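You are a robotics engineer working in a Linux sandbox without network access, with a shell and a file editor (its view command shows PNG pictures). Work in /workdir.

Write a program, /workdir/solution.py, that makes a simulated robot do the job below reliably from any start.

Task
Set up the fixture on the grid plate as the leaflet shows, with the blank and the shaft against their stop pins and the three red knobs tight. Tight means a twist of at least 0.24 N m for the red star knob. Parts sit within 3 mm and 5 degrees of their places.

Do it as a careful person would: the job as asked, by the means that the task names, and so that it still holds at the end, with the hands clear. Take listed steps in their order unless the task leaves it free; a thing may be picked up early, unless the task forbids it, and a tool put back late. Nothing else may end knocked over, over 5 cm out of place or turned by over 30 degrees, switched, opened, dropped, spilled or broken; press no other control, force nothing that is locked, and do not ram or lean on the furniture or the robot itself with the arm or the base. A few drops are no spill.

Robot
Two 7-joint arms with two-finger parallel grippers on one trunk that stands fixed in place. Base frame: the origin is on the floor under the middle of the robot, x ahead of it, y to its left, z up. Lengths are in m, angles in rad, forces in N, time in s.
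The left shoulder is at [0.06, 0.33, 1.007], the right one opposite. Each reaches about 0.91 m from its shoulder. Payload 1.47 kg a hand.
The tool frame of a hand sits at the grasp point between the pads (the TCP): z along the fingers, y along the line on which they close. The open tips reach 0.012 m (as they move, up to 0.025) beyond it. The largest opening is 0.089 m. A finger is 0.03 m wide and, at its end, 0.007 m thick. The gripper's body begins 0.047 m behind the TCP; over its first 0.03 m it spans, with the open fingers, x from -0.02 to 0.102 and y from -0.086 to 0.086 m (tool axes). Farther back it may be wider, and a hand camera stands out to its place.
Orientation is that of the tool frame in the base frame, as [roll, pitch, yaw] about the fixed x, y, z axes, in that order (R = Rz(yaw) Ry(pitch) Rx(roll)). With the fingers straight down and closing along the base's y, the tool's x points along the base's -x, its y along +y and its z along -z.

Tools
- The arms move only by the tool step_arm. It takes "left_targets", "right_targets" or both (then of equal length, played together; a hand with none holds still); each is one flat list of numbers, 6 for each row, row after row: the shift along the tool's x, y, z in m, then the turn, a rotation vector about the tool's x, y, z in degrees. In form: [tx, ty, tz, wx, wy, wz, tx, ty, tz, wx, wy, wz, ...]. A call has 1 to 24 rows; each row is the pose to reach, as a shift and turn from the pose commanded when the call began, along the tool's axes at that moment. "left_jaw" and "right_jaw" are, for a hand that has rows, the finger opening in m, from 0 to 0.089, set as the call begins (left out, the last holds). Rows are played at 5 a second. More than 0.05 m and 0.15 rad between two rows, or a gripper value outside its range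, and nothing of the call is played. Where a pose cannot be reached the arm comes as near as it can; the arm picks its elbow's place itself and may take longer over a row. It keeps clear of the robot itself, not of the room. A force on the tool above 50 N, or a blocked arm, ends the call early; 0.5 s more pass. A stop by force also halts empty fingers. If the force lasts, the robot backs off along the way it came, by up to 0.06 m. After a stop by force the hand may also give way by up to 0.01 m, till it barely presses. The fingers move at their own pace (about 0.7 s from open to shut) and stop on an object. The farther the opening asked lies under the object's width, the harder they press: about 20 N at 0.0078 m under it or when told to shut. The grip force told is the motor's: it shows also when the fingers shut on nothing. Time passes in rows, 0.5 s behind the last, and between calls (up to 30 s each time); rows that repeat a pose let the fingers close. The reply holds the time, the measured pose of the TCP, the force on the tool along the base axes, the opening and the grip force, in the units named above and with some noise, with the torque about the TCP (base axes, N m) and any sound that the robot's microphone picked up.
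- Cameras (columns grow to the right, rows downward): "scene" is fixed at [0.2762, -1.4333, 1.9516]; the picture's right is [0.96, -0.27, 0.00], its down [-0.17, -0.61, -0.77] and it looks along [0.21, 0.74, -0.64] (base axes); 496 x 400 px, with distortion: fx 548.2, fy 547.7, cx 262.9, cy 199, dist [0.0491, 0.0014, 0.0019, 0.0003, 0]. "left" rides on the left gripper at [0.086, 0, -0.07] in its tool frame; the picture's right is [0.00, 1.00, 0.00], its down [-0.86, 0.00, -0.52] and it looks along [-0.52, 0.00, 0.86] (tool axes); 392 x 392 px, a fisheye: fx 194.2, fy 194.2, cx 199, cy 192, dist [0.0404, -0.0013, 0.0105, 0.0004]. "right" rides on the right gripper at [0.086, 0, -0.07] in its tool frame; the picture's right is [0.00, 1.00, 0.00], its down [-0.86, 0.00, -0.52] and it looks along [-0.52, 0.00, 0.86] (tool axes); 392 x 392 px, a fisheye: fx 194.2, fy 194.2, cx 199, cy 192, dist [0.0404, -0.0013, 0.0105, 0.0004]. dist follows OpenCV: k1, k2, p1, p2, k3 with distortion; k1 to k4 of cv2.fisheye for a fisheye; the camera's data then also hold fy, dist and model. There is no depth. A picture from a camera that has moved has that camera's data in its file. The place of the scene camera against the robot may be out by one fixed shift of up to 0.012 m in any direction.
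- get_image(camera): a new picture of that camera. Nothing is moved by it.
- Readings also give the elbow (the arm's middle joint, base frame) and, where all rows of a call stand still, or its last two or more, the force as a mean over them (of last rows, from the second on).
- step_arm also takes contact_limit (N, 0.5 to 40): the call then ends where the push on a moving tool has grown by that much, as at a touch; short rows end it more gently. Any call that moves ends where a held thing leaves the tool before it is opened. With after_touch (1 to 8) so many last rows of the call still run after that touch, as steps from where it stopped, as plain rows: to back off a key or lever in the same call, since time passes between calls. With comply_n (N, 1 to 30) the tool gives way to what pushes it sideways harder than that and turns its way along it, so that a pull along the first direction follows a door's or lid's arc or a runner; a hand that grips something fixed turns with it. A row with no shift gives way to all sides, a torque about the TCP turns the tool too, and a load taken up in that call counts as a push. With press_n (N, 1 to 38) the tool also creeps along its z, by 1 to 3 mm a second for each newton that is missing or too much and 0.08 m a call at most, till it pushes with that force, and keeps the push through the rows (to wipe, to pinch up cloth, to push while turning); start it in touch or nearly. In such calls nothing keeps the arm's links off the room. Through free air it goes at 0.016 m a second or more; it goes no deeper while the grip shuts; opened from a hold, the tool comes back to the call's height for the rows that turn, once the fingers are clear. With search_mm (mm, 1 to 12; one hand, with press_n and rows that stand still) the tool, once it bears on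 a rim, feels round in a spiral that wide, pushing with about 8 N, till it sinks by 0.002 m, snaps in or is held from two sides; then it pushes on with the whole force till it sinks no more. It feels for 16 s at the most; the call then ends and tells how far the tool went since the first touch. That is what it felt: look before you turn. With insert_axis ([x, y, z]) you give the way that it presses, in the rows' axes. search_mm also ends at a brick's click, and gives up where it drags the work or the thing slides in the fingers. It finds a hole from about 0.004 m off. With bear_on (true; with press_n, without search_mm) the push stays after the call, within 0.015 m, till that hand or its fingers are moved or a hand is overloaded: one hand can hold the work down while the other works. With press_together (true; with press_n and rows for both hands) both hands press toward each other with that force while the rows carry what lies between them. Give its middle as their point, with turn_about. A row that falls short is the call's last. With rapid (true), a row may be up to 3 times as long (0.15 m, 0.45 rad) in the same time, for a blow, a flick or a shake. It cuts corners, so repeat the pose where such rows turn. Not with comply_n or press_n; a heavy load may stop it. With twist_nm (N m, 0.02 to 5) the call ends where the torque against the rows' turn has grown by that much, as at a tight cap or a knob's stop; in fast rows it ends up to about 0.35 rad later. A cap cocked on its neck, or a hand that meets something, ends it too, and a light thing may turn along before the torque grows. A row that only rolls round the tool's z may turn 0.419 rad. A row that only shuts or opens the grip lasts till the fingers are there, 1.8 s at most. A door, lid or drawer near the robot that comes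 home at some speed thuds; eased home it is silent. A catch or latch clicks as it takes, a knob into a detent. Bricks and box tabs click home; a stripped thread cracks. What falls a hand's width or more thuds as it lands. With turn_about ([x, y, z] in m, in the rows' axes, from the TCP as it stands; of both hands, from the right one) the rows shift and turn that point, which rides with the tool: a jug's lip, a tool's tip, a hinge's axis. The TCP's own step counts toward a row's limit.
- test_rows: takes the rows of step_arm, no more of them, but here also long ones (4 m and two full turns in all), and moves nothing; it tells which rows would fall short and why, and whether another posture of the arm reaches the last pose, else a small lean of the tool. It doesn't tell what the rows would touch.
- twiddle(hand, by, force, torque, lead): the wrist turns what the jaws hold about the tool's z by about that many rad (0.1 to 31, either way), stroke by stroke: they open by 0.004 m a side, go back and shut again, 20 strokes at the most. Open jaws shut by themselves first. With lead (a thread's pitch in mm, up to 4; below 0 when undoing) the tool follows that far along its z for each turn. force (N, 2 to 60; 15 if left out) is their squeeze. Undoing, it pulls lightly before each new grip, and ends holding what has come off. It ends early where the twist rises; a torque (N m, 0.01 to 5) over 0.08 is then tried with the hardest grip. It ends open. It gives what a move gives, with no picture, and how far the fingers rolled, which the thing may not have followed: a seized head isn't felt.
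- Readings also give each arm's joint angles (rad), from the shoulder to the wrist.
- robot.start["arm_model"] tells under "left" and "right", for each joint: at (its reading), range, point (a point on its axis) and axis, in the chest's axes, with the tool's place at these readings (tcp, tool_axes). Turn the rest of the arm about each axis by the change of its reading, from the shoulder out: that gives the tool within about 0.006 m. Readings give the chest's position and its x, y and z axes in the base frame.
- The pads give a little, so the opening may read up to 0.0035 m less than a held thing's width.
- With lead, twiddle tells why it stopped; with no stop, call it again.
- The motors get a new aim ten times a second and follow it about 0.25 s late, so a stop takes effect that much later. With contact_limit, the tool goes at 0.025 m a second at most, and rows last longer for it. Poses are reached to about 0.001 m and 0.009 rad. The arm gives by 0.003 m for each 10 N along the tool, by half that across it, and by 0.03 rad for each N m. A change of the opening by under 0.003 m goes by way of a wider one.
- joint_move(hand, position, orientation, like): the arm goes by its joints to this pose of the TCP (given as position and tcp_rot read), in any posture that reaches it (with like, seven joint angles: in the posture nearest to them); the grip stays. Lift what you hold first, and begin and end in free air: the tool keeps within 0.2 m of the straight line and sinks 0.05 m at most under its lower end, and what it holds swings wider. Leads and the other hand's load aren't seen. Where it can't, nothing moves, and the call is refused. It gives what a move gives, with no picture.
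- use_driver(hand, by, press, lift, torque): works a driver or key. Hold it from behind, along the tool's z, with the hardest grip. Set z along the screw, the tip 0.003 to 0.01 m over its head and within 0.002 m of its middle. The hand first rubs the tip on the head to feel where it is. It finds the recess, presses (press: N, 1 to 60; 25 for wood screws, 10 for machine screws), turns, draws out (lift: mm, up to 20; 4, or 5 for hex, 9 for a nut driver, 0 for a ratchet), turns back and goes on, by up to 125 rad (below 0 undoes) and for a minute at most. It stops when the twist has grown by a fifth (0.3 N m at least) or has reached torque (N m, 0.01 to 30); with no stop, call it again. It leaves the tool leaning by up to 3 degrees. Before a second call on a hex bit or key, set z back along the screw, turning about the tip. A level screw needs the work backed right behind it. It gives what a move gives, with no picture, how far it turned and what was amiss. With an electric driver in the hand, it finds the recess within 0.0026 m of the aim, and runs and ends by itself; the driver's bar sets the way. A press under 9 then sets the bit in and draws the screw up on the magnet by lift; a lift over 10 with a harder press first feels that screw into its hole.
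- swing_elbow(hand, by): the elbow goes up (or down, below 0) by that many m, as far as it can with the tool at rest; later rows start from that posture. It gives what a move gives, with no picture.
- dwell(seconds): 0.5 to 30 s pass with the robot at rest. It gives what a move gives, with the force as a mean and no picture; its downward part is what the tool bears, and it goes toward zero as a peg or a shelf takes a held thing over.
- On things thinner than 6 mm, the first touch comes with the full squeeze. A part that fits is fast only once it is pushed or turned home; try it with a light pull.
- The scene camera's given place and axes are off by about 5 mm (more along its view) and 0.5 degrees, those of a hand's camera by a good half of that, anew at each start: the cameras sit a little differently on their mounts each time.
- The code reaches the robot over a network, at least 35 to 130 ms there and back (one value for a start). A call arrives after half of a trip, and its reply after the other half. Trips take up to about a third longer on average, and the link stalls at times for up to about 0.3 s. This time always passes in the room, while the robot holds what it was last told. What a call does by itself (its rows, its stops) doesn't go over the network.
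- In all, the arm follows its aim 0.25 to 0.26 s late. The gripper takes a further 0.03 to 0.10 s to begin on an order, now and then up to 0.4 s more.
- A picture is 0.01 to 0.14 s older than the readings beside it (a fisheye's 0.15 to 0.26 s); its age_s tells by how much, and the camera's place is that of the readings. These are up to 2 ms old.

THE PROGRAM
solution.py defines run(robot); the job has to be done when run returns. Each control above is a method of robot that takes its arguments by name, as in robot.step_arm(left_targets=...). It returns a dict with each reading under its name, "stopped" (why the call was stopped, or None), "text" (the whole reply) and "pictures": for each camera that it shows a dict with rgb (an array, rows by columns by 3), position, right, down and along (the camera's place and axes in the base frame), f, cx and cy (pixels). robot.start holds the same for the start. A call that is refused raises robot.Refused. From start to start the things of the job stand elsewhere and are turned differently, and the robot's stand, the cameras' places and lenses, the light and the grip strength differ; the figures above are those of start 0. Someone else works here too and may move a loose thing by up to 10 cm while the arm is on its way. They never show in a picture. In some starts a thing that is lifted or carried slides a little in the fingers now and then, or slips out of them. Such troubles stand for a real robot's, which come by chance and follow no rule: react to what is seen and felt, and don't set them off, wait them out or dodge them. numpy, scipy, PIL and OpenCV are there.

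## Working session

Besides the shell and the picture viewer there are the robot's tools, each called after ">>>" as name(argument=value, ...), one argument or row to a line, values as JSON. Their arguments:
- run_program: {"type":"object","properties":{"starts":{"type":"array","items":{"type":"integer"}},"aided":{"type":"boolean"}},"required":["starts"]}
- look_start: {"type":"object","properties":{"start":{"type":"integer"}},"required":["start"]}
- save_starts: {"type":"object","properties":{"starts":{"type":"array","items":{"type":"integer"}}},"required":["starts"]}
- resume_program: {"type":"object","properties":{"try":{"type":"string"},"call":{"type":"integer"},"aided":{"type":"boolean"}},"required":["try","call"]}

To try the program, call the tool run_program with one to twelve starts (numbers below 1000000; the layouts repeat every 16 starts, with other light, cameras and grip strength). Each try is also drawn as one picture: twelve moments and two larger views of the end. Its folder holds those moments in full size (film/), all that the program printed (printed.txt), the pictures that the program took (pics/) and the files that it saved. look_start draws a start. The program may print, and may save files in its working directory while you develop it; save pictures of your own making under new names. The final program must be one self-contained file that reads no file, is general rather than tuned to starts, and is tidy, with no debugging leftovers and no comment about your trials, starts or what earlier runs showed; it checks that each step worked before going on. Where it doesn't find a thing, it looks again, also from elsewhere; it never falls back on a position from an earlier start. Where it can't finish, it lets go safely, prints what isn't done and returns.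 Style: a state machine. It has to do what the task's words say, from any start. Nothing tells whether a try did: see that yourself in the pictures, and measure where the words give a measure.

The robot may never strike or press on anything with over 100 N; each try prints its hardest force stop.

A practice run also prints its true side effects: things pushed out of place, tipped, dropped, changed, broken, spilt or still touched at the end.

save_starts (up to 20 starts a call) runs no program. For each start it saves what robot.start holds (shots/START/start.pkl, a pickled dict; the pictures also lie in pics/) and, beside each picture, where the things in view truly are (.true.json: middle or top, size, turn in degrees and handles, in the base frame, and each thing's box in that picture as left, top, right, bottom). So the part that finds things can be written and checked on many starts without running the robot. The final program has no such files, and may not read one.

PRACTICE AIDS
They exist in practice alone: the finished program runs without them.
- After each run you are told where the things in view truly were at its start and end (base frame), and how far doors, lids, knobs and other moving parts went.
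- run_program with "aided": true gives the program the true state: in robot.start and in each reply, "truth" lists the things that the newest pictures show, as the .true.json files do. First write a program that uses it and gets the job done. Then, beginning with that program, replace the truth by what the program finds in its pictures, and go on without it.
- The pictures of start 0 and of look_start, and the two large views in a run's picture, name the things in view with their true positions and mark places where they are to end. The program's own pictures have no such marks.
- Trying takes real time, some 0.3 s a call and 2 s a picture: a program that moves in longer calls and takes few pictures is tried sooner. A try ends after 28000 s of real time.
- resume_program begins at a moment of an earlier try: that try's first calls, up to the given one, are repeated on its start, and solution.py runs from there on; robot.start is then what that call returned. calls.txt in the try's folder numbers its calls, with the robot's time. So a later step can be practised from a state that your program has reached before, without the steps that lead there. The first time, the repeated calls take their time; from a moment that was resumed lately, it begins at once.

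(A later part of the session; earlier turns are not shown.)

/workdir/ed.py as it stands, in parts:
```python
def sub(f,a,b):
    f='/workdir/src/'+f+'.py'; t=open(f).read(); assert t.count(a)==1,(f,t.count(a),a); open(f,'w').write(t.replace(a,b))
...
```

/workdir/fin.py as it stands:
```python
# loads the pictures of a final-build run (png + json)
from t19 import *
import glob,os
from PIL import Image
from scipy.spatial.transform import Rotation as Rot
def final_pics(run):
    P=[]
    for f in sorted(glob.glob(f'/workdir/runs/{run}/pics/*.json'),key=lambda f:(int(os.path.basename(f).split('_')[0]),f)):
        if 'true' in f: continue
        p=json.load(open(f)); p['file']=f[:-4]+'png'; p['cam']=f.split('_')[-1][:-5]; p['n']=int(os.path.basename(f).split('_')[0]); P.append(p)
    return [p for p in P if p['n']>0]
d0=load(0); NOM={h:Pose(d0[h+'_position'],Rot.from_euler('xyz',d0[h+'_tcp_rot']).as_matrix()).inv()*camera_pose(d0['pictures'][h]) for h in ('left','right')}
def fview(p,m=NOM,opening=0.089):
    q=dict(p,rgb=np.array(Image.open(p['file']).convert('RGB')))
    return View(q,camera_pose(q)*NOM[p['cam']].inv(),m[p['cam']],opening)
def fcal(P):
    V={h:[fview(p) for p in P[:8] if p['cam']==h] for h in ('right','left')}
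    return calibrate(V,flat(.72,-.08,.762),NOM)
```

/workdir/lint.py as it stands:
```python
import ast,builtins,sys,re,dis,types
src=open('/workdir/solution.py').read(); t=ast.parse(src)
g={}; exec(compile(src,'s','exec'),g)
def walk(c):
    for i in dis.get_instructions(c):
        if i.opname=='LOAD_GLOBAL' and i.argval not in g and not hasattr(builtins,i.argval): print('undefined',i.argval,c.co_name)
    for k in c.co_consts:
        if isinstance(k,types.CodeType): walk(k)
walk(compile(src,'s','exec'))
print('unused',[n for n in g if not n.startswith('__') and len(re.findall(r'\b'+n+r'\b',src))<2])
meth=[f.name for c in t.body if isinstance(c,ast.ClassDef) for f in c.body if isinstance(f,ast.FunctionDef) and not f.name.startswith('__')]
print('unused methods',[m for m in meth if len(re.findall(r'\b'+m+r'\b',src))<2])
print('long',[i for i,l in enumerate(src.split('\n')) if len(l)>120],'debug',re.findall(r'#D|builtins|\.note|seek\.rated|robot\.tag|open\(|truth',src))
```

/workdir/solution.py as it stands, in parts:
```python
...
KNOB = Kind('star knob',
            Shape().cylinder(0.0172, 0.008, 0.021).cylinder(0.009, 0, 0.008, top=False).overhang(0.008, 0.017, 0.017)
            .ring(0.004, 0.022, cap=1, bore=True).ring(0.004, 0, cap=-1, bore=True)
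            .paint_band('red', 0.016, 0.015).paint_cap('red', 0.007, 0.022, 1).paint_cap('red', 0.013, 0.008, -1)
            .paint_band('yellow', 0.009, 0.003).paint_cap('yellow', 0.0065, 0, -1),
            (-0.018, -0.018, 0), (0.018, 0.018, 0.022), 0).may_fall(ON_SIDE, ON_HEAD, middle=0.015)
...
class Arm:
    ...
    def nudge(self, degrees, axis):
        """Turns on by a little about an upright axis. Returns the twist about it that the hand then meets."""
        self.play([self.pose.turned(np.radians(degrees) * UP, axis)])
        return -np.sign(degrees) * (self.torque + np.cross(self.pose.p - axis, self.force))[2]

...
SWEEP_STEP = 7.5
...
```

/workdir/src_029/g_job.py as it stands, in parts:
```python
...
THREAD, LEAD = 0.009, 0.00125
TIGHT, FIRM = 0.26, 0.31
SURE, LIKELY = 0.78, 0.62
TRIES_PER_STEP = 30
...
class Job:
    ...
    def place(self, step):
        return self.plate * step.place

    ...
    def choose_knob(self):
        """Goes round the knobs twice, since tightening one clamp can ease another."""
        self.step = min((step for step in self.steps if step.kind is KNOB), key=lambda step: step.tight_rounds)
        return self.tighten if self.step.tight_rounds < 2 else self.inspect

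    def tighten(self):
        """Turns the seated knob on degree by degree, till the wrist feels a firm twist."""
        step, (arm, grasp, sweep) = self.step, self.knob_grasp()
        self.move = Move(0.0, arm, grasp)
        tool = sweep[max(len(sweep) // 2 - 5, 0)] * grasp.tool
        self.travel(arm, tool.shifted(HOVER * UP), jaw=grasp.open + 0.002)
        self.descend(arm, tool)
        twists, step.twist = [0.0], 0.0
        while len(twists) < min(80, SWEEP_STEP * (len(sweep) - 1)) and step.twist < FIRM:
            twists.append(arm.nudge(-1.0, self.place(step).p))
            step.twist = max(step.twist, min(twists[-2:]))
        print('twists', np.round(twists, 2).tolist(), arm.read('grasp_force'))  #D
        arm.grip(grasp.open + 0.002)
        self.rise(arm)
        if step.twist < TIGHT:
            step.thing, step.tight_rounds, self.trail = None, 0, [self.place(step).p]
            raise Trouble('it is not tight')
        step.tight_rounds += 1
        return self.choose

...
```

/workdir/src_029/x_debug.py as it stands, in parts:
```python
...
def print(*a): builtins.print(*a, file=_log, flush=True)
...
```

```bash
cd /workdir; ls runs | tail -20; for d in runs/031_*; do echo $d; ls $d | head -20 | tr '\n' ' '; break; done; echo; grep -h "^twists" runs/030_*/*.txt runs/030_*/*.log 2>/dev/null | cut -c1-420 | head -30
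```

```text
029_start142
029_start143
029_start144
029_start145
029_start146
029_start147
030_start128
030_start132
030_start137
030_start138
030_start141
030_start142
030_start143
030_start145
031_start128
031_start136
031_start137
031_start138
031_start142
031_start143
runs/031_start128
calls.txt film film.png log.txt pics pics00.pkl pics01.pkl pics02.pkl printed.txt solution.py 
twists [0.0, 0.14, 0.25, 0.25, 0.16, 0.16, 0.17, 0.16, 0.18, 0.13, 0.16, 0.17, 0.2, 0.16, 0.15, 0.16, 0.11, 0.06, 0.1, 0.06, 0.08, 0.14, 0.22, 0.2, 0.18, 0.31, 0.31] 21.7
twists [0.0, 0.15, 0.15, 0.18, 0.2, 0.14, 0.19, 0.21, 0.23, 0.19, 0.17, 0.25, 0.18, 0.23, 0.24, 0.24, 0.29, 0.24, 0.29, 0.29, 0.29, 0.32, 0.34] 24.2
twists [0.0, 0.21, 0.32, 0.28, 0.29, 0.26, 0.24, 0.29, 0.25, 0.27, 0.27, 0.32, 0.22, 0.34, 0.25, 0.27, 0.18, 0.27, 0.26, 0.22, 0.11, 0.26, 0.2, 0.18, 0.07, 0.16, 0.03, 0.15, 0.13, 0.14, 0.17, 0.14, 0.14, 0.14, 0.17, 0.17, 0.35, 0.19, 0.18, 0.36, 0.35] 23.4
twists [0.0, 0.31, 0.33] 23.4
twists [0.0, 0.2, 0.19, 0.17, 0.12, 0.21, 0.18, 0.16, 0.18, 0.18, 0.16, 0.12, 0.11, 0.06, 0.11, 0.14, 0.18, 0.15, 0.21, 0.21, 0.18, 0.24, 0.25, 0.34, 0.35] 27.3
twists [0.0, 0.11, 0.15, 0.18, 0.17, 0.13, 0.16, 0.2, 0.09, 0.19, 0.24, 0.22, 0.15, 0.21, 0.14, 0.19, 0.22, 0.13, 0.22, 0.23, 0.27, 0.27, 0.24, 0.32, 0.34] 27.3
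twists [0.0, 0.2, 0.29, 0.35, 0.4] 26.1
twists [0.0, 0.29, 0.36, 0.33] 26.6
twists [0.0, 0.12, 0.12, 0.12, 0.17, 0.12, 0.21, 0.14, 0.21, 0.17, 0.2, 0.17, 0.19, 0.24, 0.23, 0.21, 0.24, 0.2, 0.31, 0.3, 0.27, 0.32, 0.32] 27.8
twists [0.0, 0.2, 0.24, 0.18, 0.17, 0.08, 0.07, 0.08, 0.08, 0.14, 0.11, 0.17, 0.2, 0.22, 0.26, 0.31, 0.3, 0.2, 0.35, 0.28, 0.11, 0.32, 0.23, 0.33, 0.27, 0.25, 0.27, 0.27, 0.33, 0.28, 0.41, 0.19, 0.32, 0.34] 28.1
twists [0.0, 0.18, 0.26, 0.29, 0.31, 0.27, 0.34, 0.32] 27.5
twists [0.0, 0.31, 0.24, 0.35, 0.4] 28.2
twists [0.0, 0.14, 0.09, 0.12, 0.17, 0.18, 0.15, 0.08, 0.18, 0.13, 0.14, 0.07, 0.15, 0.14, 0.13, 0.13, 0.12, 0.21, 0.17, 0.2, 0.17, 0.24, 0.23, 0.24, 0.19, 0.28, 0.21, 0.25, 0.28, 0.29, 0.26, 0.29, 0.21, 0.35, 0.26, 0.38, 0.36] 28.1
twists [0.0, 0.11, 0.12, 0.17, 0.23, 0.22, 0.15, 0.26, 0.22, 0.28, 0.28, 0.25, 0.32, 0.35] 27.6
twists [0.0, 0.14, 0.17, 0.27, 0.23, 0.29, 0.29, 0.34, 0.33] 28.1
twists [0.0, 0.21, 0.23, 0.19, 0.1, 0.13, 0.1, 0.06, 0.02, 0.12, 0.02, 0.14, 0.21, 0.12, 0.2, 0.31, 0.27, 0.33, 0.26, 0.3, 0.41, 0.29, 0.31, 0.45, 0.44] 27.9
twists [0.0, 0.11, 0.13, 0.15, 0.13, 0.1, 0.17, 0.18, 0.15, 0.19, 0.15, 0.2, 0.23, 0.21, 0.19, 0.22, 0.23, 0.24, 0.3, 0.27, 0.24, 0.3, 0.27, 0.32, 0.29, 0.37, 0.38] 27.9
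twists [0.0, 0.15, 0.29, 0.2, 0.22, 0.2, 0.22, 0.35, 0.28, 0.41, 0.29, 0.32, 0.29, 0.37, 0.37] 27.5
twists [0.0, 0.21, 0.37, 0.34] 28.7
twists [0.0, 0.3, 0.19, 0.29, 0.25, 0.12, 0.12, 0.07, 0.13, 0.11, -0.02, 0.26, 0.19, 0.14, 0.34, 0.31, 0.32, 0.26, 0.39, 0.3, 0.44, 0.43] 25.9
twists [0.0, 0.1, 0.06, 0.17, 0.12, 0.16, 0.19, 0.19, 0.16, 0.2, 0.22, 0.19, 0.19, 0.19, 0.21, 0.17, 0.23, 0.22, 0.21, 0.24, 0.26, 0.19, 0.17, 0.28, 0.26, 0.25, 0.24, 0.23, 0.23, 0.24, 0.24, 0.21, 0.17, 0.12, 0.13, 0.16, 0.17, 0.22, 0.22, 0.25, 0.26, 0.28, 0.27, 0.33, 0.29, 0.32, 0.35] 20.0
twists [0.0, 0.17, 0.1, 0.16, 0.03, 0.14, 0.15, 0.16, 0.3, 0.27, 0.24, 0.22, 0.23, 0.37, 0.13, 0.22, 0.33, 0.35] 21.5
twists [0.0, 0.22, 0.26, 0.23, 0.24, 0.18, 0.21, 0.17, 0.23, 0.2, 0.19, 0.14, 0.16, 0.11, 0.25, 0.25, 0.32, 0.33] 21.2
twists [0.0, 0.2, 0.25, 0.14, 0.22, 0.2, 0.21, 0.24, 0.19, 0.22, 0.17, 0.17, 0.06, 0.07, 0.1, 0.13, 0.17, 0.22, 0.35, 0.27, 0.19, 0.37, 0.23, 0.37, 0.24, 0.37, 0.37] 22.2
twists [0.0, 0.14, 0.22, 0.2, 0.22, 0.23, 0.27, 0.12, 0.16, 0.25, 0.25, 0.21, 0.14, 0.14, 0.18, 0.15, 0.09, 0.16, 0.1, 0.1, 0.11, 0.17, 0.14, 0.26, 0.31, 0.28, 0.18, 0.25, 0.26, 0.18, 0.34, 0.26, 0.26, 0.36, 0.24, 0.16, 0.36, 0.33] 24.5
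twists [0.0, 0.08, 0.18, 0.11, 0.09, 0.13, 0.14, 0.19, 0.17, 0.22, 0.16, 0.15, 0.19, 0.13, 0.19, 0.21, 0.22, 0.21, 0.22, 0.1, 0.18, 0.19, 0.24, 0.2, 0.3, 0.22, 0.25, 0.26, 0.26, 0.29, 0.28, 0.33, 0.35] 22.3
twists [0.0, 0.22, 0.27, 0.2, 0.33, 0.4] 24.0
twists [0.0, 0.26, 0.35, 0.29, 0.31, 0.33] 23.9
twists [0.0, 0.11, 0.14, 0.16, 0.16, 0.16, 0.19, 0.16, 0.19, 0.21, 0.17, 0.2, 0.25, 0.22, 0.18, 0.23, 0.2, 0.24, 0.28, 0.24, 0.23, 0.32, 0.28, 0.31, 0.26, 0.26, 0.25, 0.27, 0.28, 0.3, 0.19, 0.26, 0.3, 0.26, 0.21, 0.24, 0.22, 0.19, 0.18, 0.2, 0.21, 0.1, 0.07, 0.12, 0.23, 0.22, 0.29, 0.28, 0.33, 0.32] 25.3
twists [0.0, 0.19, 0.23, 0.17, 0.28, 0.27, 0.34, 0.28, 0.24, 0.21, 0.26, 0.22, 0.16, 0.22, 0.15, 0.17, 0.1, 0.05, 0.18, 0.16, 0.04, 0.03, 0.06, 0.06, 0.09, 0.14, 0.2, 0.26, 0.36, 0.45] 26.0
```

```bash
cd /workdir; sed -n 95,140p src/f_plan.py; cat t43.py; cat t42.py
```

```text
class Grasp:
    """A way to hold a kind: the tool's pose in the part's frame, set by the fingers' lowest corner."""

    def __init__(self, kind, heading, tilt, corner, width, gap=JAW_GAP):
        self.kind, self.tilt, self.width = kind, tilt, width
        self.open, self.loose = min(width + 2 * gap, 0.089), width + JAW_GAP
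        R = lean(heading, tilt)
        self.tool = Pose(yawed(heading) @ corner - R @ [-FINGER_HALF_WIDTH, 0, tip_depth(width)], R)

    def cost(self, arm, pose, opening, things, limit=np.inf):
        """How awkward it is to hold the part at a pose and to have the fingers open there."""
        tool = pose * self.tool
        cost = strain(arm, tool)
        if cost < limit:
            cost += max(crowding(tool, width, things) for width in (self.width, opening))
        return cost

    def best_stance(self, arm, pose, opening, things):
        """Of the poses that look the same as this one, the best for the hand: (cost, pose)."""
        best = (np.inf, pose)
        for yaw in np.arange(0, 360, self.kind.period or 10):
            stance = pose * flat(0, 0, 0, yaw)
            cost = self.cost(arm, stance, opening, things, best[0])
            if cost < best[0]:
                best = (cost, stance)
        return best

    def sweep(self, arm, seat, things):
        """The knob's poses, clockwise, through which the hand can turn it in one stroke."""
        middle = bearing(arm, seat.p)
        stances = [flat(*seat.p, middle + yaw) for yaw in SWEEP_STEP * np.arange(11, -12, -1)]
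        free = [strain(arm, s * self.tool) + crowding(s * self.tool, self.open, things) < np.inf for s in stances]
        runs = [[s for s, _ in run] for ok, run in itertools.groupby(zip(stances, free), lambda pair: pair[1]) if ok]
        return max(runs, key=len, default=[])


def setback(tilt):
    """How far behind a part's middle the fingers' lowest corner goes."""
    return max(FINGER_HALF_WIDTH * (1 - tilt / 45), 0.005)


def grasps(kind):
    """The ways to hold an upright part for fitting it, each with a cost for how good a hold it is."""
    headings, width, heights = GRIPS[kind]
    for heading, tilt, (rank, height) in itertools.product(headings, TILTS, enumerate(heights)):
        yield 0.4 * rank + 0.5 * (tilt / 45) ** 2, Grasp(kind, heading, tilt, [-setback(tilt), 0, height], width)
# blank and strap offsets over time in final-build runs, every look_round near the plate
from fin import *
for run in sys.argv[1:]:
    P=final_pics(run); plate,mounts,_=fcal(P); place=plate*flat(0.002,0.084,PAD.high[2])
    S=[plate*flat(*hole(ij,CLAMP_LEVEL),yaw) for ij,yaw in zip(STUDS,(180,90,0))]
    spots={'blank':place,'shaft':plate*flat(0.012,-PITCH,0.0182),'s0':S[0],'s1':S[1],'s2':S[2]}
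    builtins.print(run,STUDS)
    for k in range(14,len(P)-3):
        tools=[camera_pose(p)*NOM[p['cam']].inv() for p in P[k:k+4]]
        for name,sp in spots.items():
            d=[np.linalg.norm((t.p-sp.p)[:2]) for t in tools]
            if d[3]<0.008 and abs(d[1]-0.12)<0.01 and abs(d[0]-0.094)<0.01:
                V=[fview(p,mounts) for p in P[k:k+4]]
                pose,sup=fit(BLANK,place,V,ALL_BUT_ROLL,(5,4,2.5,1.5,1.5))
                dx,dy,dz=(pose.p-place.p)*1000; th=np.radians(pose.yaw-place.yaw)
                t='  #%d %s %s blank (%.1f %.1f %.1f) %.1f° sup %.2f'%(P[k]['n'],P[k]['cam'][0],name,dx,dy,dz,np.degrees(th),sup)
                if name[1] in '012':
                    pose,sup=fit(STRAP,sp,V,ALL_BUT_ROLL,(5,4,2.5,1.5,1.5)); t+='   strap (%.1f %.1f %.1f) %.1f°'%(*((pose.p-sp.p)*1000),wrap(pose.yaw-sp.yaw,360))
                builtins.print(t,flush=True)
# blank offsets over time in final-build runs
from fin import *
for run in sys.argv[1:]:
    P=final_pics(run); plate,mounts,_=fcal(P); place=plate*flat(0.002,0.084,PAD.high[2]); out=[]
    for k in range(14,len(P)-3):
        tools=[camera_pose(p)*NOM[p['cam']].inv() for p in P[k:k+4]]
        d=[np.linalg.norm((t.p-place.p)[:2]) for t in tools]
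        if d[3]<0.008 and abs(d[1]-0.12)<0.01 and abs(d[0]-0.094)<0.01:
            pose,sup=fit(BLANK,place,[fview(p,mounts) for p in P[k:k+4]],ALL_BUT_ROLL,(5,4,2.5,1.5,1.5))
            dx,dy,dz=(pose.p-place.p)*1000; th=np.radians(pose.yaw-place.yaw)
            out.append('#%d%s (%.1f %.1f %.1f) %.1f° gaps n%.1f f%.1f e%.1f'%(P[k]['n'],P[k]['cam'][0],dx,dy,dz,np.degrees(th),-(dy-32*th),-(dy+28*th),-(dx+24*th)))
    builtins.print(run[-3:],' | '.join(out[:1]+out[-3:] if len(out)>4 else out),flush=True)
```

```bash
cd /workdir; python3 - <<'E'
import glob,re,ast
for d in sorted(glob.glob('runs/031_*')):
    print(d)
    for l in open(d+'/log.txt'):
        if l.startswith('VARIANT'): v=l.strip()[8:]
        if l.startswith('twists'):
            T=ast.literal_eval(l[7:l.rindex(']')+1])
            if len(T)==36 and v.startswith("('right', 30"): print('  ',v[:13],l[l.rindex(']')+1:].strip(),' '.join('%2d'%round(t*100) for t in T))
E
python3 - <<'E'
import glob,re,ast
for d in sorted(glob.glob('/workdir/runs/030_*')):
    print(d[-3:], [ (len(ast.literal_eval(l[7:l.rindex(']')+1]))-1) for l in open(d+'/log.txt') if l.startswith('twists')])
E
cat e11.py
```

```text
runs/031_start128
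   ('right', 30, 23.5 10 17 22 16 19 29 22 26 27 29 31 33 34 31 40 29 36 39 36 35 39 38 36 40 47 46 47 51 47 53 55 50 53 50 56 40
runs/031_start136
   ('right', 30, 24.4 12 19 12 14 14 15 15 19 14  9  5 10 14 23 24 27 25 32 30 28 29 33 31 32 30 33 41 30 35 33 40 33 30 41 44 34
runs/031_start137
   ('right', 30, 27.9  8  6  8 14 28 31 30 31 27 40 28 35 39 43 40 50 49 41 37 47 48 48 37 41 39 43 36 32 37 30 31 28 28 25 24 25
runs/031_start138
   ('right', 30, 27.7 10  9 17 28 28 27 31 35 35 34 34 34 39 41 31 41 51 37 24 43 51 39 52 47 59 48 51 44 50 48 41 44 34 44 44 36
runs/031_start142
   ('right', 30, 21.9 10 16 14 15 17 18 25 20 17 17 25 22 18 23 21 29 23 24 27 20 26 32 34 28 28 32 29 37 31 20 36 41 37 46 36 39
runs/031_start143
   ('right', 30, 24.3 15 20 20 25 31 28 22 29 27 33 32 30 32 32 32 36 34 32 36 38 39 29 38 33 37 40 41 53 47 49 45 52 49 55 50 47
128 [26, 22, 40, 2]
132 [24, 24, 4, 3]
137 [22, 33, 7, 4]
138 [36, 13, 8, 24]
141 [26, 14, 3, 21]
142 [46, 17, 17, 26]
143 [37, 32, 5, 5]
145 [49, 29, 22, 4]
# dev: blank group only; measures the blank after each knob stage
class TestJob(Job):
    def __init__(s, robot):
        super().__init__(robot); s.variant = int(round(abs(robot.start['left_position'][0]) * 1e4)) % 2; s.line = []
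    def run(s):
        s.t_end = 2400
        super().run()
    def survey_rack(s):
        nxt = super().survey_rack()
        s.steps = [st for st in s.steps if st.place.p[1] > 0.03]
        if s.variant: s.steps[-2:] = s.steps[-2:][::-1]
        s.step = s.steps[0]
        return nxt
    def choose(s):
        if s.robot.last['t'] > s.t_end: return s.give_up
        return super().choose()
    def measure(s, what):
        place = s.plate * flat(0.002, 0.084, PAD.high[2]); V = s.look_round(place.p)
        pose, sup = fit(BLANK, place, V, ALL_BUT_ROLL, (5, 4, 2.5, 1.5, 1.5))
        t = 'M %-10s t%4d blank (%4.1f %4.1f %4.1f) %4.1f' % (what, s.robot.last['t'], *((pose.p - place.p) * 1000), pose.yaw - place.yaw)
        s.line.append('%s %.1f' % (what, pose.yaw - place.yaw))
        for st in s.steps:
            if st.kind is STRAP:
                sp = s.place(st); pose, sup = fit(STRAP, sp, V, ALL_BUT_ROLL, (5, 4, 2.5, 1.5, 1.5))
                t += ' | strap (%4.1f %4.1f %4.1f) %4.1f' % (*((pose.p - sp.p) * 1000), wrap(pose.yaw - sp.yaw, 360))
        print(t)
    def name(s): return 'F' if s.step.place.p[0] > 0 else 'N'
    def check_loose_parts(s):
        nxt = super().check_loose_parts(); s.measure('loose'); return nxt
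    def run_down(s):
        s.measure('caught' + s.name())
        arm, grasp, sweep = s.knob_grasp()
        s.move = Move(0.0, arm, grasp)
        drop = LEAD * SWEEP_STEP * (len(sweep) - 1) / 360
        back = [(stance * grasp.tool).shifted(drop * UP) for stance in sweep[::-1]]
        s.travel(arm, back[-1].shifted(HOVER * UP), jaw=grasp.open + 0.002)
        s.descend(arm, back[-1]); looked = False
        for count in range(int(1.5 * THREAD / drop)):
            if abs(arm.opening - grasp.width) > 0.004: raise Trouble('the fingers did not close on it')
            seated = s.stroke(arm, grasp.tool, sweep, drop)
            arm.grip(grasp.open + 0.002)
            if seated:
                print('turns', (count + 1) * drop / LEAD)
                s.rise(arm); s.measure('seated' + s.name()); return s.accept
            if not looked and (count + 1) * drop / LEAD > 4.0:
                looked = True; s.rise(arm); s.measure('half' + s.name())
                s.travel(arm, back[-1].shifted(HOVER * UP), jaw=grasp.open + 0.002); s.descend(arm, back[-1]); continue
            arm.play(back[1:] + back[-1:], origin=back[0].shifted(-drop * UP))
            if not arm.is_at(back[-1], 0.002): arm.trim(back[-1])
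            arm.grip(0)
        raise Trouble('it does not seat')
    def tighten(s):
        nxt = super().tighten(); s.measure('tight' + s.name()); return nxt
    def inspect(s):
        for _ in range(3): s.robot.dwell(seconds=30)
        s.measure('rested'); builtins.print('; '.join(s.line)); return s.finish
def run(robot):
    try: TestJob(Spy(robot)).run()
    except Exception:
        import traceback; print(traceback.format_exc()); builtins.print(traceback.format_exc()[-300:])
```

```bash
cd /workdir; time python3 t43.py $(ls runs | grep ^029_) 2>&1 | cut -c1-260
```

```text
029_start136 [(2, 3), (0, -2), (-2, 3)]
  #415 r shaft blank (1.7 -5.7 1.2) 0.6° sup 0.23
  #449 r blank blank (1.2 -0.1 -0.5) -0.3° sup 0.91
  #483 l s0 blank (1.1 0.2 -1.1) -0.6° sup 0.78   strap (-0.2 -0.4 -0.9) -0.3°
  #519 r s1 blank (0.8 0.3 -0.6) -0.4° sup 0.84   strap (0.6 -0.0 -0.1) 0.1°
  #548 r s2 blank (1.3 -0.6 -0.7) -0.2° sup 0.74   strap (0.3 -1.3 -0.5) -0.4°
  #556 r shaft blank (1.0 0.2 -0.8) -0.3° sup 0.84
  #564 r blank blank (1.2 -0.4 -0.7) -0.3° sup 0.76
  #572 r s0 blank (0.8 -0.4 -0.8) 0.0° sup 0.75   strap (-0.4 -0.7 -0.2) 0.0°
  #580 r s1 blank (0.7 0.1 -0.3) -0.4° sup 0.76   strap (0.1 0.1 -0.5) -0.1°
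  #588 r s2 blank (1.0 -0.5 -0.4) -0.2° sup 0.73   strap (0.3 -1.2 -0.2) -0.4°
  #1141 r s2 blank (0.9 -0.3 -0.8) 0.4° sup 0.74   strap (-0.5 -1.0 -0.7) 0.2°
  #1149 r s1 blank (0.8 0.2 -0.5) 0.2° sup 0.80   strap (-0.3 0.5 -0.4) 1.0°
  #1165 r blank blank (1.0 -0.1 -1.3) 0.3° sup 0.79
  #1173 r shaft blank (1.1 0.4 -1.2) 0.3° sup 0.84
029_start137 [(2, 3), (0, -2), (-2, 3)]
  #418 r shaft blank (3.1 -6.4 4.1) 0.4° sup 0.25
  #449 r blank blank (1.3 0.9 -1.1) -0.1° sup 0.87
  #485 l s0 blank (0.8 0.6 -0.9) -0.3° sup 0.78   strap (-0.1 0.7 -0.9) -0.2°
  #509 r s1 blank (1.1 1.1 -0.9) -0.2° sup 0.85   strap (-0.6 -0.7 -0.9) -0.5°
  #533 r s2 blank (1.3 0.2 -1.0) 0.1° sup 0.75   strap (-0.7 0.1 -0.7) -0.9°
  #541 r shaft blank (1.3 1.2 -1.1) -0.1° sup 0.86
  #550 r blank blank (1.4 0.6 -1.2) -0.1° sup 0.76
  #558 r s0 blank (0.8 0.5 -1.3) 0.2° sup 0.71   strap (0.0 0.7 -0.6) -0.2°
  #566 r s1 blank (1.1 1.2 -1.1) -0.2° sup 0.83   strap (-0.4 -0.9 -0.9) -0.5°
  #574 r s2 blank (1.4 0.3 -0.9) 0.1° sup 0.73   strap (-0.5 0.1 -0.6) -1.0°
  #1101 r s2 blank (1.0 0.5 -1.5) 1.0° sup 0.75   strap (-0.6 0.6 -1.2) -0.3°
  #1109 r s1 blank (-0.1 1.2 -1.5) 1.1° sup 0.81   strap (-0.6 -0.5 -1.4) -0.6°
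  #1125 r blank blank (1.2 0.6 -1.3) 1.1° sup 0.77
  #1133 r shaft blank (1.3 1.1 -1.3) 1.1° sup 0.81
029_start138 [(2, 3), (0, -2), (-2, 3)]
  #427 r shaft blank (4.8 -5.3 1.8) -1.5° sup 0.23
  #466 r blank blank (1.4 0.0 -0.9) -0.1° sup 0.90
  #502 r s0 blank (0.9 -0.2 -1.2) 0.2° sup 0.78   strap (-1.0 -0.2 -0.5) 0.2°
  #535 r s1 blank (1.0 0.3 -0.8) -0.1° sup 0.88   strap (0.5 -0.3 -0.5) 0.5°
  #570 r s2 blank (1.2 -0.1 -0.2) 0.0° sup 0.76   strap (0.3 -1.0 -0.3) -0.9°
  #578 r shaft blank (1.2 0.2 -0.9) -0.2° sup 0.82
  #587 r blank blank (1.2 -0.1 -0.7) -0.1° sup 0.75
  #595 r s0 blank (0.9 -0.2 -0.9) 0.2° sup 0.77   strap (-0.9 -0.2 -0.2) 0.2°
  #603 r s1 blank (0.9 0.3 -1.1) -0.2° sup 0.82   strap (0.1 -0.4 -0.8) 0.3°
  #611 r s2 blank (1.1 -0.2 -0.3) 0.0° sup 0.75   strap (0.3 -1.1 -0.5) -0.8°
  #1101 r s2 blank (0.9 0.2 -0.6) 1.5° sup 0.74   strap (-0.3 0.3 -0.7) 2.2°
  #1109 r s1 blank (0.5 1.0 -1.1) 1.5° sup 0.83   strap (-0.4 0.2 -1.3) 0.6°
  #1125 r blank blank (0.8 0.4 -0.9) 1.6° sup 0.77
  #1133 r shaft blank (0.7 0.8 -1.0) 1.6° sup 0.79
029_start139 [(2, 3), (0, -2), (-2, 3)]
  #412 r shaft blank (4.3 -6.6 5.1) -0.4° sup 0.26
  #443 r blank blank (1.7 1.2 -1.1) -0.1° sup 0.85
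  #474 l s0 blank (0.8 1.1 -1.3) -0.3° sup 0.82   strap (-0.0 0.5 -0.7) -0.0°
  #509 r s1 blank (1.0 1.5 -1.1) -0.0° sup 0.84   strap (0.8 -0.2 -1.2) -0.4°
  #538 r s2 blank (1.1 1.1 -0.9) -0.0° sup 0.75   strap (0.6 0.3 -0.8) -0.2°
  #547 r shaft blank (1.2 1.6 -1.3) -0.1° sup 0.84
  #555 r blank blank (1.3 1.0 -0.8) -0.0° sup 0.73
  #563 r s0 blank (1.1 0.8 -1.5) 0.3° sup 0.77   strap (0.6 0.5 -1.1) -0.3°
  #571 r s1 blank (0.7 1.4 -1.1) -0.1° sup 0.80   strap (1.0 -0.4 -1.2) -0.6°
  #579 r s2 blank (1.3 1.1 -0.9) -0.1° sup 0.72   strap (0.8 0.3 -0.8) -0.1°
  #1044 r s2 blank (1.2 0.5 -1.4) 0.1° sup 0.66   strap (0.4 0.6 -1.2) -0.4°
  #1052 r s1 blank (0.6 0.9 -1.5) -0.2° sup 0.82   strap (-0.1 0.0 -1.7) 1.2°
  #1060 r s0 blank (1.0 0.2 -1.6) 0.3° sup 0.72   strap (0.5 -0.5 -1.3) 1.3°
  #1068 r blank blank (0.9 0.4 -1.5) -0.0° sup 0.78
  #1076 r shaft blank (1.0 0.9 -1.3) -0.0° sup 0.83
029_start140 [(2, 3), (0, -2), (-2, 3)]
  #410 r shaft blank (5.5 -6.1 3.7) -1.5° sup 0.26
  #448 r blank blank (1.5 1.0 -1.0) -0.4° sup 0.86
  #481 r s0 blank (0.9 0.3 -1.5) -0.1° sup 0.74   strap (-0.1 -0.2 -1.0) -8.9°
  #503 l s0 blank (1.0 0.7 -1.1) -0.7° sup 0.81   strap (0.5 -0.5 -0.6) -13.8°
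  #522 l s0 blank (0.9 0.7 -1.3) -0.8° sup 0.80   strap (0.7 -0.5 -0.6) -13.5°
  #541 l s0 blank (1.0 0.7 -0.9) -0.6° sup 0.80   strap (0.6 -0.1 -0.8) -17.0°
  #558 l s0 blank (1.0 0.9 -1.0) -0.8° sup 0.78   strap (0.6 -0.5 -0.6) -12.3°
  #575 l s0 blank (1.0 0.5 -1.4) -0.7° sup 0.78   strap (0.5 -0.8 -1.1) -12.8°
  #593 l s0 blank (1.2 0.7 -0.7) -0.6° sup 0.80   strap (0.9 -0.1 -0.5) -15.1°
  #613 l s0 blank (1.0 0.8 -0.7) -0.6° sup 0.74   strap (0.3 0.5 -0.4) -12.6°
  #623 l s0 blank (1.1 0.8 -0.9) -0.6° sup 0.78   strap (0.3 0.8 -1.0) -8.2°
  #652 l s0 blank (0.9 0.7 -1.1) -1.0° sup 0.77   strap (0.3 0.5 -0.8) 0.7°
  #662 r shaft blank (0.8 0.7 -0.9) -0.4° sup 0.86
  #670 r blank blank (1.3 0.2 -1.4) -0.6° sup 0.86
  #678 r s0 blank (1.0 -0.0 -1.4) -0.2° sup 0.77   strap (0.4 0.2 -0.5) 0.7°
  #704 r s1 blank (0.7 0.7 -0.7) -0.5° sup 0.79   strap (-0.0 -1.0 -1.0) 0.1°
  #737 r s2 blank (1.1 0.3 -0.8) -0.5° sup 0.75   strap (-0.4 0.1 -0.4) -0.2°
  #745 r shaft blank (0.3 0.6 -0.8) -0.2° sup 0.79
  #753 r blank blank (1.5 0.2 -1.2) -0.5° sup 0.78
  #761 r s0 blank (0.8 -0.1 -1.3) -0.1° sup 0.74   strap (0.3 0.1 -0.6) 0.7°
  #770 r s1 blank (0.3 0.9 -1.0) -0.6° sup 0.81   strap (0.0 -1.0 -1.0) 0.2°
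  #778 r s2 blank (1.1 0.3 -0.9) -0.6° sup 0.75   strap (-0.3 0.2 -0.5) 0.0°
  #941 r s1 blank (0.3 0.6 -0.4) -0.5° sup 0.76   strap (0.1 -0.8 -0.8) 0.2°
  #949 r s2 blank (1.0 0.4 -1.1) -0.5° sup 0.78   strap (-0.5 0.3 -0.6) 0.3°
  #1304 r s2 blank (1.2 0.1 -1.3) 0.2° sup 0.74   strap (-0.4 0.5 -0.9) 0.5°
  #1312 r s1 blank (0.4 0.5 -0.7) 0.1° sup 0.80   strap (-0.8 -0.4 -1.1) 1.3°
  #1328 r blank blank (1.0 -0.1 -1.2) 0.3° sup 0.77
  #1336 r shaft blank (0.2 0.4 -0.9) 0.4° sup 0.80
029_start141 [(2, 3), (0, -2), (-2, 3)]
  #435 r shaft blank (5.3 -5.2 1.2) -1.1° sup 0.23
  #476 r blank blank (1.7 0.6 -1.1) 0.1° sup 0.91
  #508 r s0 blank (1.5 0.1 -1.3) -0.0° sup 0.72   strap (-0.0 0.0 -1.0) 0.2°
  #538 r s1 blank (1.1 0.9 -1.2) -0.2° sup 0.87   strap (-0.7 0.0 -1.5) -0.2°
  #568 r s2 blank (1.9 0.3 -0.9) -0.1° sup 0.75   strap (-0.5 -0.3 -0.8) -0.2°
  #577 r shaft blank (1.0 0.7 -1.0) -0.1° sup 0.82
  #585 r blank blank (1.5 0.5 -1.1) -0.1° sup 0.77
  #593 r s0 blank (1.2 -0.0 -0.9) 0.1° sup 0.69   strap (-0.0 -0.0 -0.8) 0.3°
  #603 r s1 blank (1.1 0.7 -0.7) -0.2° sup 0.80   strap (-0.7 0.2 -1.1) -0.4°
  #611 r s2 blank (1.8 0.5 -1.2) -0.1° sup 0.76   strap (-0.5 -0.2 -1.0) -0.3°
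  #1126 r s2 blank (1.4 0.2 -1.2) 0.9° sup 0.74   strap (-0.4 0.4 -1.1) 1.1°
  #1135 r s1 blank (0.5 0.5 -1.0) 0.9° sup 0.83   strap (-0.6 0.2 -1.3) -0.3°
  #1143 r s0 blank (1.1 0.2 -1.7) 1.1° sup 0.72   strap (-0.1 -0.5 -1.6) 0.4°
  #1151 r blank blank (0.9 0.4 -1.0) 1.0° sup 0.75
  #1159 r shaft blank (0.9 0.8 -1.7) 0.9° sup 0.81
029_start142 [(2, 3), (0, -2), (-2, 3)]
  #437 r shaft blank (3.8 -7.7 8.7) 0.3° sup 0.28
  #477 r blank blank (1.6 0.1 -1.1) -0.3° sup 0.83
  #531 r s1 blank (1.6 0.2 -0.5) -0.3° sup 0.82   strap (1.0 -0.1 -0.9) -0.3°
  #564 r s2 blank (1.4 -0.2 -0.3) -0.2° sup 0.74   strap (0.6 -0.6 -0.5) -1.0°
  #573 r shaft blank (1.1 0.4 -0.8) -0.3° sup 0.82
  #581 r blank blank (1.3 0.1 -1.0) -0.3° sup 0.71
  #589 r s0 blank (0.9 0.0 -1.2) 0.0° sup 0.73   strap (-0.1 -1.0 -0.8) 0.5°
  #597 r s1 blank (0.8 0.4 -0.6) -0.3° sup 0.79   strap (0.7 -0.2 -0.9) -0.2°
  #605 r s2 blank (1.4 -0.2 -0.7) -0.2° sup 0.75   strap (0.6 -0.5 -0.7) -1.1°
  #1140 r s2 blank (0.7 0.5 -1.0) 1.4° sup 0.72   strap (0.3 0.1 -0.8) -0.5°
  #1148 r s1 blank (0.4 1.1 -0.8) 1.3° sup 0.83   strap (-0.9 0.4 -1.0) 1.1°
  #1164 r blank blank (0.8 0.6 -1.5) 1.4° sup 0.77
  #1172 r shaft blank (0.4 1.1 -0.9) 1.5° sup 0.83
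029_start143 [(2, 3), (0, -2), (-2, 3)]
  #429 r shaft blank (4.2 -6.2 3.8) 0.4° sup 0.24
  #466 r blank blank (1.2 0.7 -0.8) 0.0° sup 0.83
  #474 r shaft blank (0.8 1.0 -0.9) 0.1° sup 0.92
  #482 r blank blank (1.3 0.8 -0.9) -0.1° sup 0.81
  #511 r s0 blank (1.1 0.5 -1.0) 0.2° sup 0.69   strap (-0.0 0.1 -1.2) 0.4°
  #542 r s1 blank (0.7 1.0 -0.8) 0.3° sup 0.83   strap (0.1 -1.0 -1.3) -0.0°
  #567 r s2 blank (1.4 0.7 -0.8) 0.0° sup 0.72   strap (-0.2 0.3 -1.0) -0.9°
  #575 r shaft blank (0.7 0.9 -0.8) 0.1° sup 0.83
  #583 r blank blank (1.0 0.8 -0.8) 0.1° sup 0.66
  #592 r s0 blank (1.0 0.5 -1.1) 0.2° sup 0.70   strap (-0.0 0.1 -1.3) 0.3°
  #600 r s1 blank (0.7 1.1 -1.0) 0.1° sup 0.79   strap (0.4 -0.7 -1.1) 0.2°
  #608 r s2 blank (1.3 0.7 -1.0) -0.0° sup 0.73   strap (-0.4 0.4 -1.2) -0.8°
  #858 r s2 blank (1.0 0.8 -0.8) -0.0° sup 0.74   strap (-0.4 0.6 -1.0) -0.6°
  #1124 r s2 blank (1.1 1.0 -1.1) 1.2° sup 0.71   strap (-0.5 0.8 -1.5) -0.4°
  #1132 r s1 blank (0.4 1.1 -0.9) 1.3° sup 0.81   strap (-0.8 -0.6 -1.6) 0.8°
  #1141 r s0 blank (0.9 0.8 -1.4) 1.3° sup 0.65   strap (0.3 0.1 -1.6) -0.2°
  #1149 r blank blank (1.1 0.9 -1.2) 1.3° sup 0.74
  #1157 r shaft blank (0.7 1.2 -1.1) 1.3° sup 0.82
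029_start144 [(2, 3), (0, -2), (-2, 3)]
  #418 r shaft blank (3.0 -6.3 4.2) -0.4° sup 0.24
  #461 r blank blank (1.2 0.5 -0.6) -0.3° sup 0.90
  #489 l s0 blank (1.0 0.6 -0.9) -0.6° sup 0.77   strap (0.7 -0.1 -0.9) -0.2°
  #520 r s1 blank (0.7 1.1 -1.1) -0.4° sup 0.88   strap (0.2 -0.5 -0.9) -0.0°
  #552 r s2 blank (0.8 0.3 -0.3) -0.2° sup 0.75   strap (0.2 -0.0 -0.7) -0.3°
  #560 r shaft blank (0.9 0.9 -1.1) -0.3° sup 0.81
  #568 r blank blank (1.0 0.6 -0.7) -0.3° sup 0.74
  #576 r s0 blank (0.6 0.3 -1.4) -0.1° sup 0.76   strap (-0.0 -0.2 -0.7) -0.3°
  #584 r s1 blank (0.8 0.9 -0.8) -0.4° sup 0.82   strap (0.2 -0.6 -1.1) -0.2°
  #593 r s2 blank (0.8 0.5 -0.5) -0.3° sup 0.76   strap (0.3 0.2 -0.6) -0.3°
  #1063 r s2 blank (1.1 0.3 -0.6) 0.3° sup 0.72   strap (0.2 0.3 -0.8) -0.2°
  #1071 r s1 blank (0.6 0.8 -1.0) 0.2° sup 0.82   strap (-1.2 -0.1 -1.4) 1.6°
  #1079 r s0 blank (0.7 0.3 -1.8) 0.5° sup 0.70   strap (0.5 -0.9 -1.2) 0.8°
  #1087 r blank blank (0.8 0.3 -0.9) 0.3° sup 0.78
  #1095 r shaft blank (1.0 0.6 -1.1) 0.2° sup 0.81
029_start145 [(2, 3), (0, -2), (-2, 3)]
  #479 r shaft blank (5.3 -5.4 2.4) -1.0° sup 0.26
  #521 r blank blank (1.0 0.3 -0.9) 0.1° sup 0.87
  #529 r shaft blank (0.5 0.6 -0.9) 0.2° sup 0.95
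  #537 r blank blank (0.9 0.2 -0.6) 0.1° sup 0.87
  #571 l s0 blank (0.5 0.7 -0.8) -0.1° sup 0.81   strap (-1.1 -0.3 -0.4) 0.9°
  #607 r s1 blank (0.6 0.5 -0.5) 0.1° sup 0.87   strap (-0.6 -1.0 -0.5) -0.4°
  #640 r s2 blank (0.9 0.1 -0.8) 0.3° sup 0.76   strap (1.1 -0.7 -0.7) -0.6°
  #649 r shaft blank (0.7 0.7 -1.0) -0.0° sup 0.86
  #658 r blank blank (0.7 0.3 -0.3) -0.1° sup 0.71
  #666 r s0 blank (0.6 -0.1 -0.8) 0.5° sup 0.74   strap (-0.9 -0.5 -0.3) 0.5°
  #674 r s1 blank (0.3 0.6 -0.6) 0.0° sup 0.81   strap (-0.5 -1.2 -0.2) -0.3°
  #683 r s2 blank (0.9 0.1 -0.7) 0.2° sup 0.78   strap (1.0 -0.6 -0.7) -0.4°
  #1208 r s2 blank (0.6 0.4 -0.6) 1.9° sup 0.70   strap (0.7 0.2 -0.6) 1.1°
  #1217 r s1 blank (0.3 0.6 -0.7) 2.0° sup 0.78   strap (-0.9 -0.5 -1.0) -0.0°
  #1225 r s0 blank (0.6 0.2 -1.2) 2.5° sup 0.69   strap (1.0 -0.1 -0.6) -2.5°
  #1233 r blank blank (0.6 0.4 -0.5) 2.1° sup 0.75
  #1241 r shaft blank (0.3 1.0 -1.0) 2.2° sup 0.85
029_start146 [(2, 3), (0, -2), (-2, 3)]
  #441 r shaft blank (5.8 -3.8 0.7) -0.7° sup 0.23
  #485 r blank blank (1.7 0.8 -0.8) -0.4° sup 0.85
  #525 r s0 blank (1.5 0.8 -0.7) -0.1° sup 0.67   strap (0.5 0.3 -0.9) 0.3°
  #552 r s1 blank (1.3 1.2 -0.8) -0.1° sup 0.79   strap (0.5 -0.6 -0.5) 0.3°
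  #583 r s2 blank (1.5 0.8 -0.6) -0.3° sup 0.70   strap (-0.7 0.2 -0.8) -0.2°
  #592 r shaft blank (0.9 0.9 -0.5) -0.1° sup 0.78
  #601 r blank blank (1.7 0.8 -0.6) -0.4° sup 0.66
  #609 r s0 blank (1.3 0.7 -0.7) -0.1° sup 0.61   strap (0.5 0.1 -1.2) 0.3°
  #617 r s1 blank (1.3 1.2 -0.5) -0.2° sup 0.73   strap (0.4 -0.2 -0.9) 0.2°
  #625 r s2 blank (1.6 0.8 -0.6) -0.3° sup 0.69   strap (-0.5 0.1 -0.8) 0.1°
  #1069 r s2 blank (1.7 1.0 -0.8) 0.2° sup 0.70   strap (-0.4 0.4 -1.3) 0.3°
  #1079 r s1 blank (1.4 1.6 -1.1) 0.2° sup 0.77   strap (-0.3 0.2 -1.8) 0.4°
  #1087 r s0 blank (1.3 1.0 -0.9) 0.4° sup 0.66   strap (0.9 -0.0 -1.4) 0.3°
  #1095 r blank blank (1.8 1.2 -1.2) 0.1° sup 0.71
  #1103 r shaft blank (1.1 1.3 -0.5) 0.4° sup 0.81
029_start147 [(2, 3), (0, -2), (-2, 3)]
  #403 r shaft blank (1.5 -6.5 3.0) 0.2° sup 0.27
  #435 r blank blank (2.0 0.8 -1.0) -0.7° sup 0.87
  #476 l s0 blank (1.4 1.1 -1.2) -0.8° sup 0.78   strap (0.3 0.6 -0.7) -0.5°
  #503 r s1 blank (2.0 1.3 -0.8) -0.5° sup 0.83   strap (1.1 -1.4 -0.3) -0.2°
  #553 r s2 blank (2.0 0.7 -1.1) -0.5° sup 0.77   strap (0.8 0.3 -0.8) -0.6°
  #561 r shaft blank (1.9 1.3 -1.0) -0.6° sup 0.81
  #569 r blank blank (1.8 0.8 -0.7) -0.6° sup 0.76
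  #577 r s0 blank (1.7 0.5 -1.0) -0.1° sup 0.73   strap (0.8 0.2 -0.5) -0.4°
  #585 r s1 blank (1.5 1.3 -0.8) -0.6° sup 0.79   strap (1.3 -1.1 -0.5) -0.0°
  #593 r s2 blank (1.9 0.8 -1.0) -0.5° sup 0.77   strap (0.8 0.4 -0.7) -0.6°
  #1058 r s2 blank (1.7 0.2 -1.0) -1.0° sup 0.76   strap (0.6 0.4 -0.7) -0.7°
  #1066 r s1 blank (1.5 0.6 -0.9) -1.1° sup 0.77   strap (-0.1 -0.7 -1.2) 0.9°
  #1082 r blank blank (1.9 0.3 -1.5) -1.0° sup 0.80
  #1090 r shaft blank (1.3 0.8 -1.1) -0.8° sup 0.85
real	0m24.808s
user	0m27.077s
sys	0m0.455s
```

```bash
cd /workdir; cat > /tmp/p.py <<'E'
from ed import *
f='src/g_job.py'
sub(f,'''TIGHT, FIRM = 0.26, 0.31
''','''TIGHT, FIRM, NUDGE = 0.26, 0.31, 2.0
''')
sub(f,'''        """Goes round the knobs twice, since tightening one clamp can ease another."""
        self.step = min((step for step in self.steps if step.kind is KNOB), key=lambda step: step.tight_rounds)
''','''        """Goes round the knobs twice, from near to far, since tightening one clamp can ease another."""
        knobs = [step for step in self.steps if step.kind is KNOB]
        self.step = min(knobs, key=lambda step: (step.tight_rounds, step.place.p[0]))
''')
sub(f,'''        """Turns the seated knob on degree by degree, till the wrist feels a firm twist."""''','''        """Turns the seated knob on in small steps, till the wrist feels a firm twist twice running."""''')
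sub(f,'''        while len(twists) < min(80, SWEEP_STEP * (len(sweep) - 1)) and step.twist < FIRM:
            twists.append(arm.nudge(-1.0, self.place(step).p))''','''        while NUDGE * len(twists) < min(80, SWEEP_STEP * (len(sweep) - 1)) and step.twist < FIRM:
            twists.append(arm.nudge(-NUDGE, self.place(step).p))''')
E
PYTHONPATH=$PYTHONPATH:/workdir python3 /tmp/p.py && python3 build.py --final && python3 lint.py; diff sol_029.py solution.py; cp solution.py sol_032.py; rm -rf src_032; cp -r src src_032
```

```text
Traceback (most recent call last):
  File "/tmp/p.py", line 3, in <module>
    sub(f,'''TIGHT, FIRM = 0.26, 0.31
    ~~~^^^^^^^^^^^^^^^^^^^^^^^^^^^^^^
    ''','''TIGHT, FIRM, NUDGE = 0.26, 0.31, 2.0
    ^^^^^^^^^^^^^^^^^^^^^^^^^^^^^^^^^^^^^^^^^^^
    ''')
    ^^^^
  File "/workdir/ed.py", line 2, in sub
    f='/workdir/src/'+f+'.py'; t=open(f).read(); assert t.count(a)==1,(f,t.count(a),a); open(f,'w').write(t.replace(a,b))
                                 ~~~~^^^
FileNotFoundError: [Errno 2] No such file or directory: '/workdir/src/src/g_job.py.py'
```

```bash
cd /workdir; sed -i "s#^f='src/g_job.py'#f='g_job'#" /tmp/p.py; PYTHONPATH=$PYTHONPATH:/workdir python3 /tmp/p.py && python3 build.py --final && python3 lint.py; diff sol_029.py solution.py; cp solution.py sol_032.py; rm -rf src_032; cp -r src src_032
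```

```text
2015 lines
unused []
unused methods []
long [] debug []
1297c1297
< TIGHT, FIRM = 0.26, 0.31
---
> TIGHT, FIRM, NUDGE = 0.26, 0.31, 2.0
1926,1927c1926,1928
<         """Goes round the knobs twice, since tightening one clamp can ease another."""
<         self.step = min((step for step in self.steps if step.kind is KNOB), key=lambda step: step.tight_rounds)
---
>         """Goes round the knobs twice, from near to far, since tightening one clamp can ease another."""
>         knobs = [step for step in self.steps if step.kind is KNOB]
>         self.step = min(knobs, key=lambda step: (step.tight_rounds, step.place.p[0]))
1931c1932
<         """Turns the seated knob on degree by degree, till the wrist feels a firm twist."""
---
>         """Turns the seated knob on in small steps, till the wrist feels a firm twist twice running."""
1938,1939c1939,1940
<         while len(twists) < min(80, SWEEP_STEP * (len(sweep) - 1)) and step.twist < FIRM:
<             twists.append(arm.nudge(-1.0, self.place(step).p))
---
>         while NUDGE * len(twists) < min(80, SWEEP_STEP * (len(sweep) - 1)) and step.twist < FIRM:
>             twists.append(arm.nudge(-NUDGE, self.place(step).p))
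```

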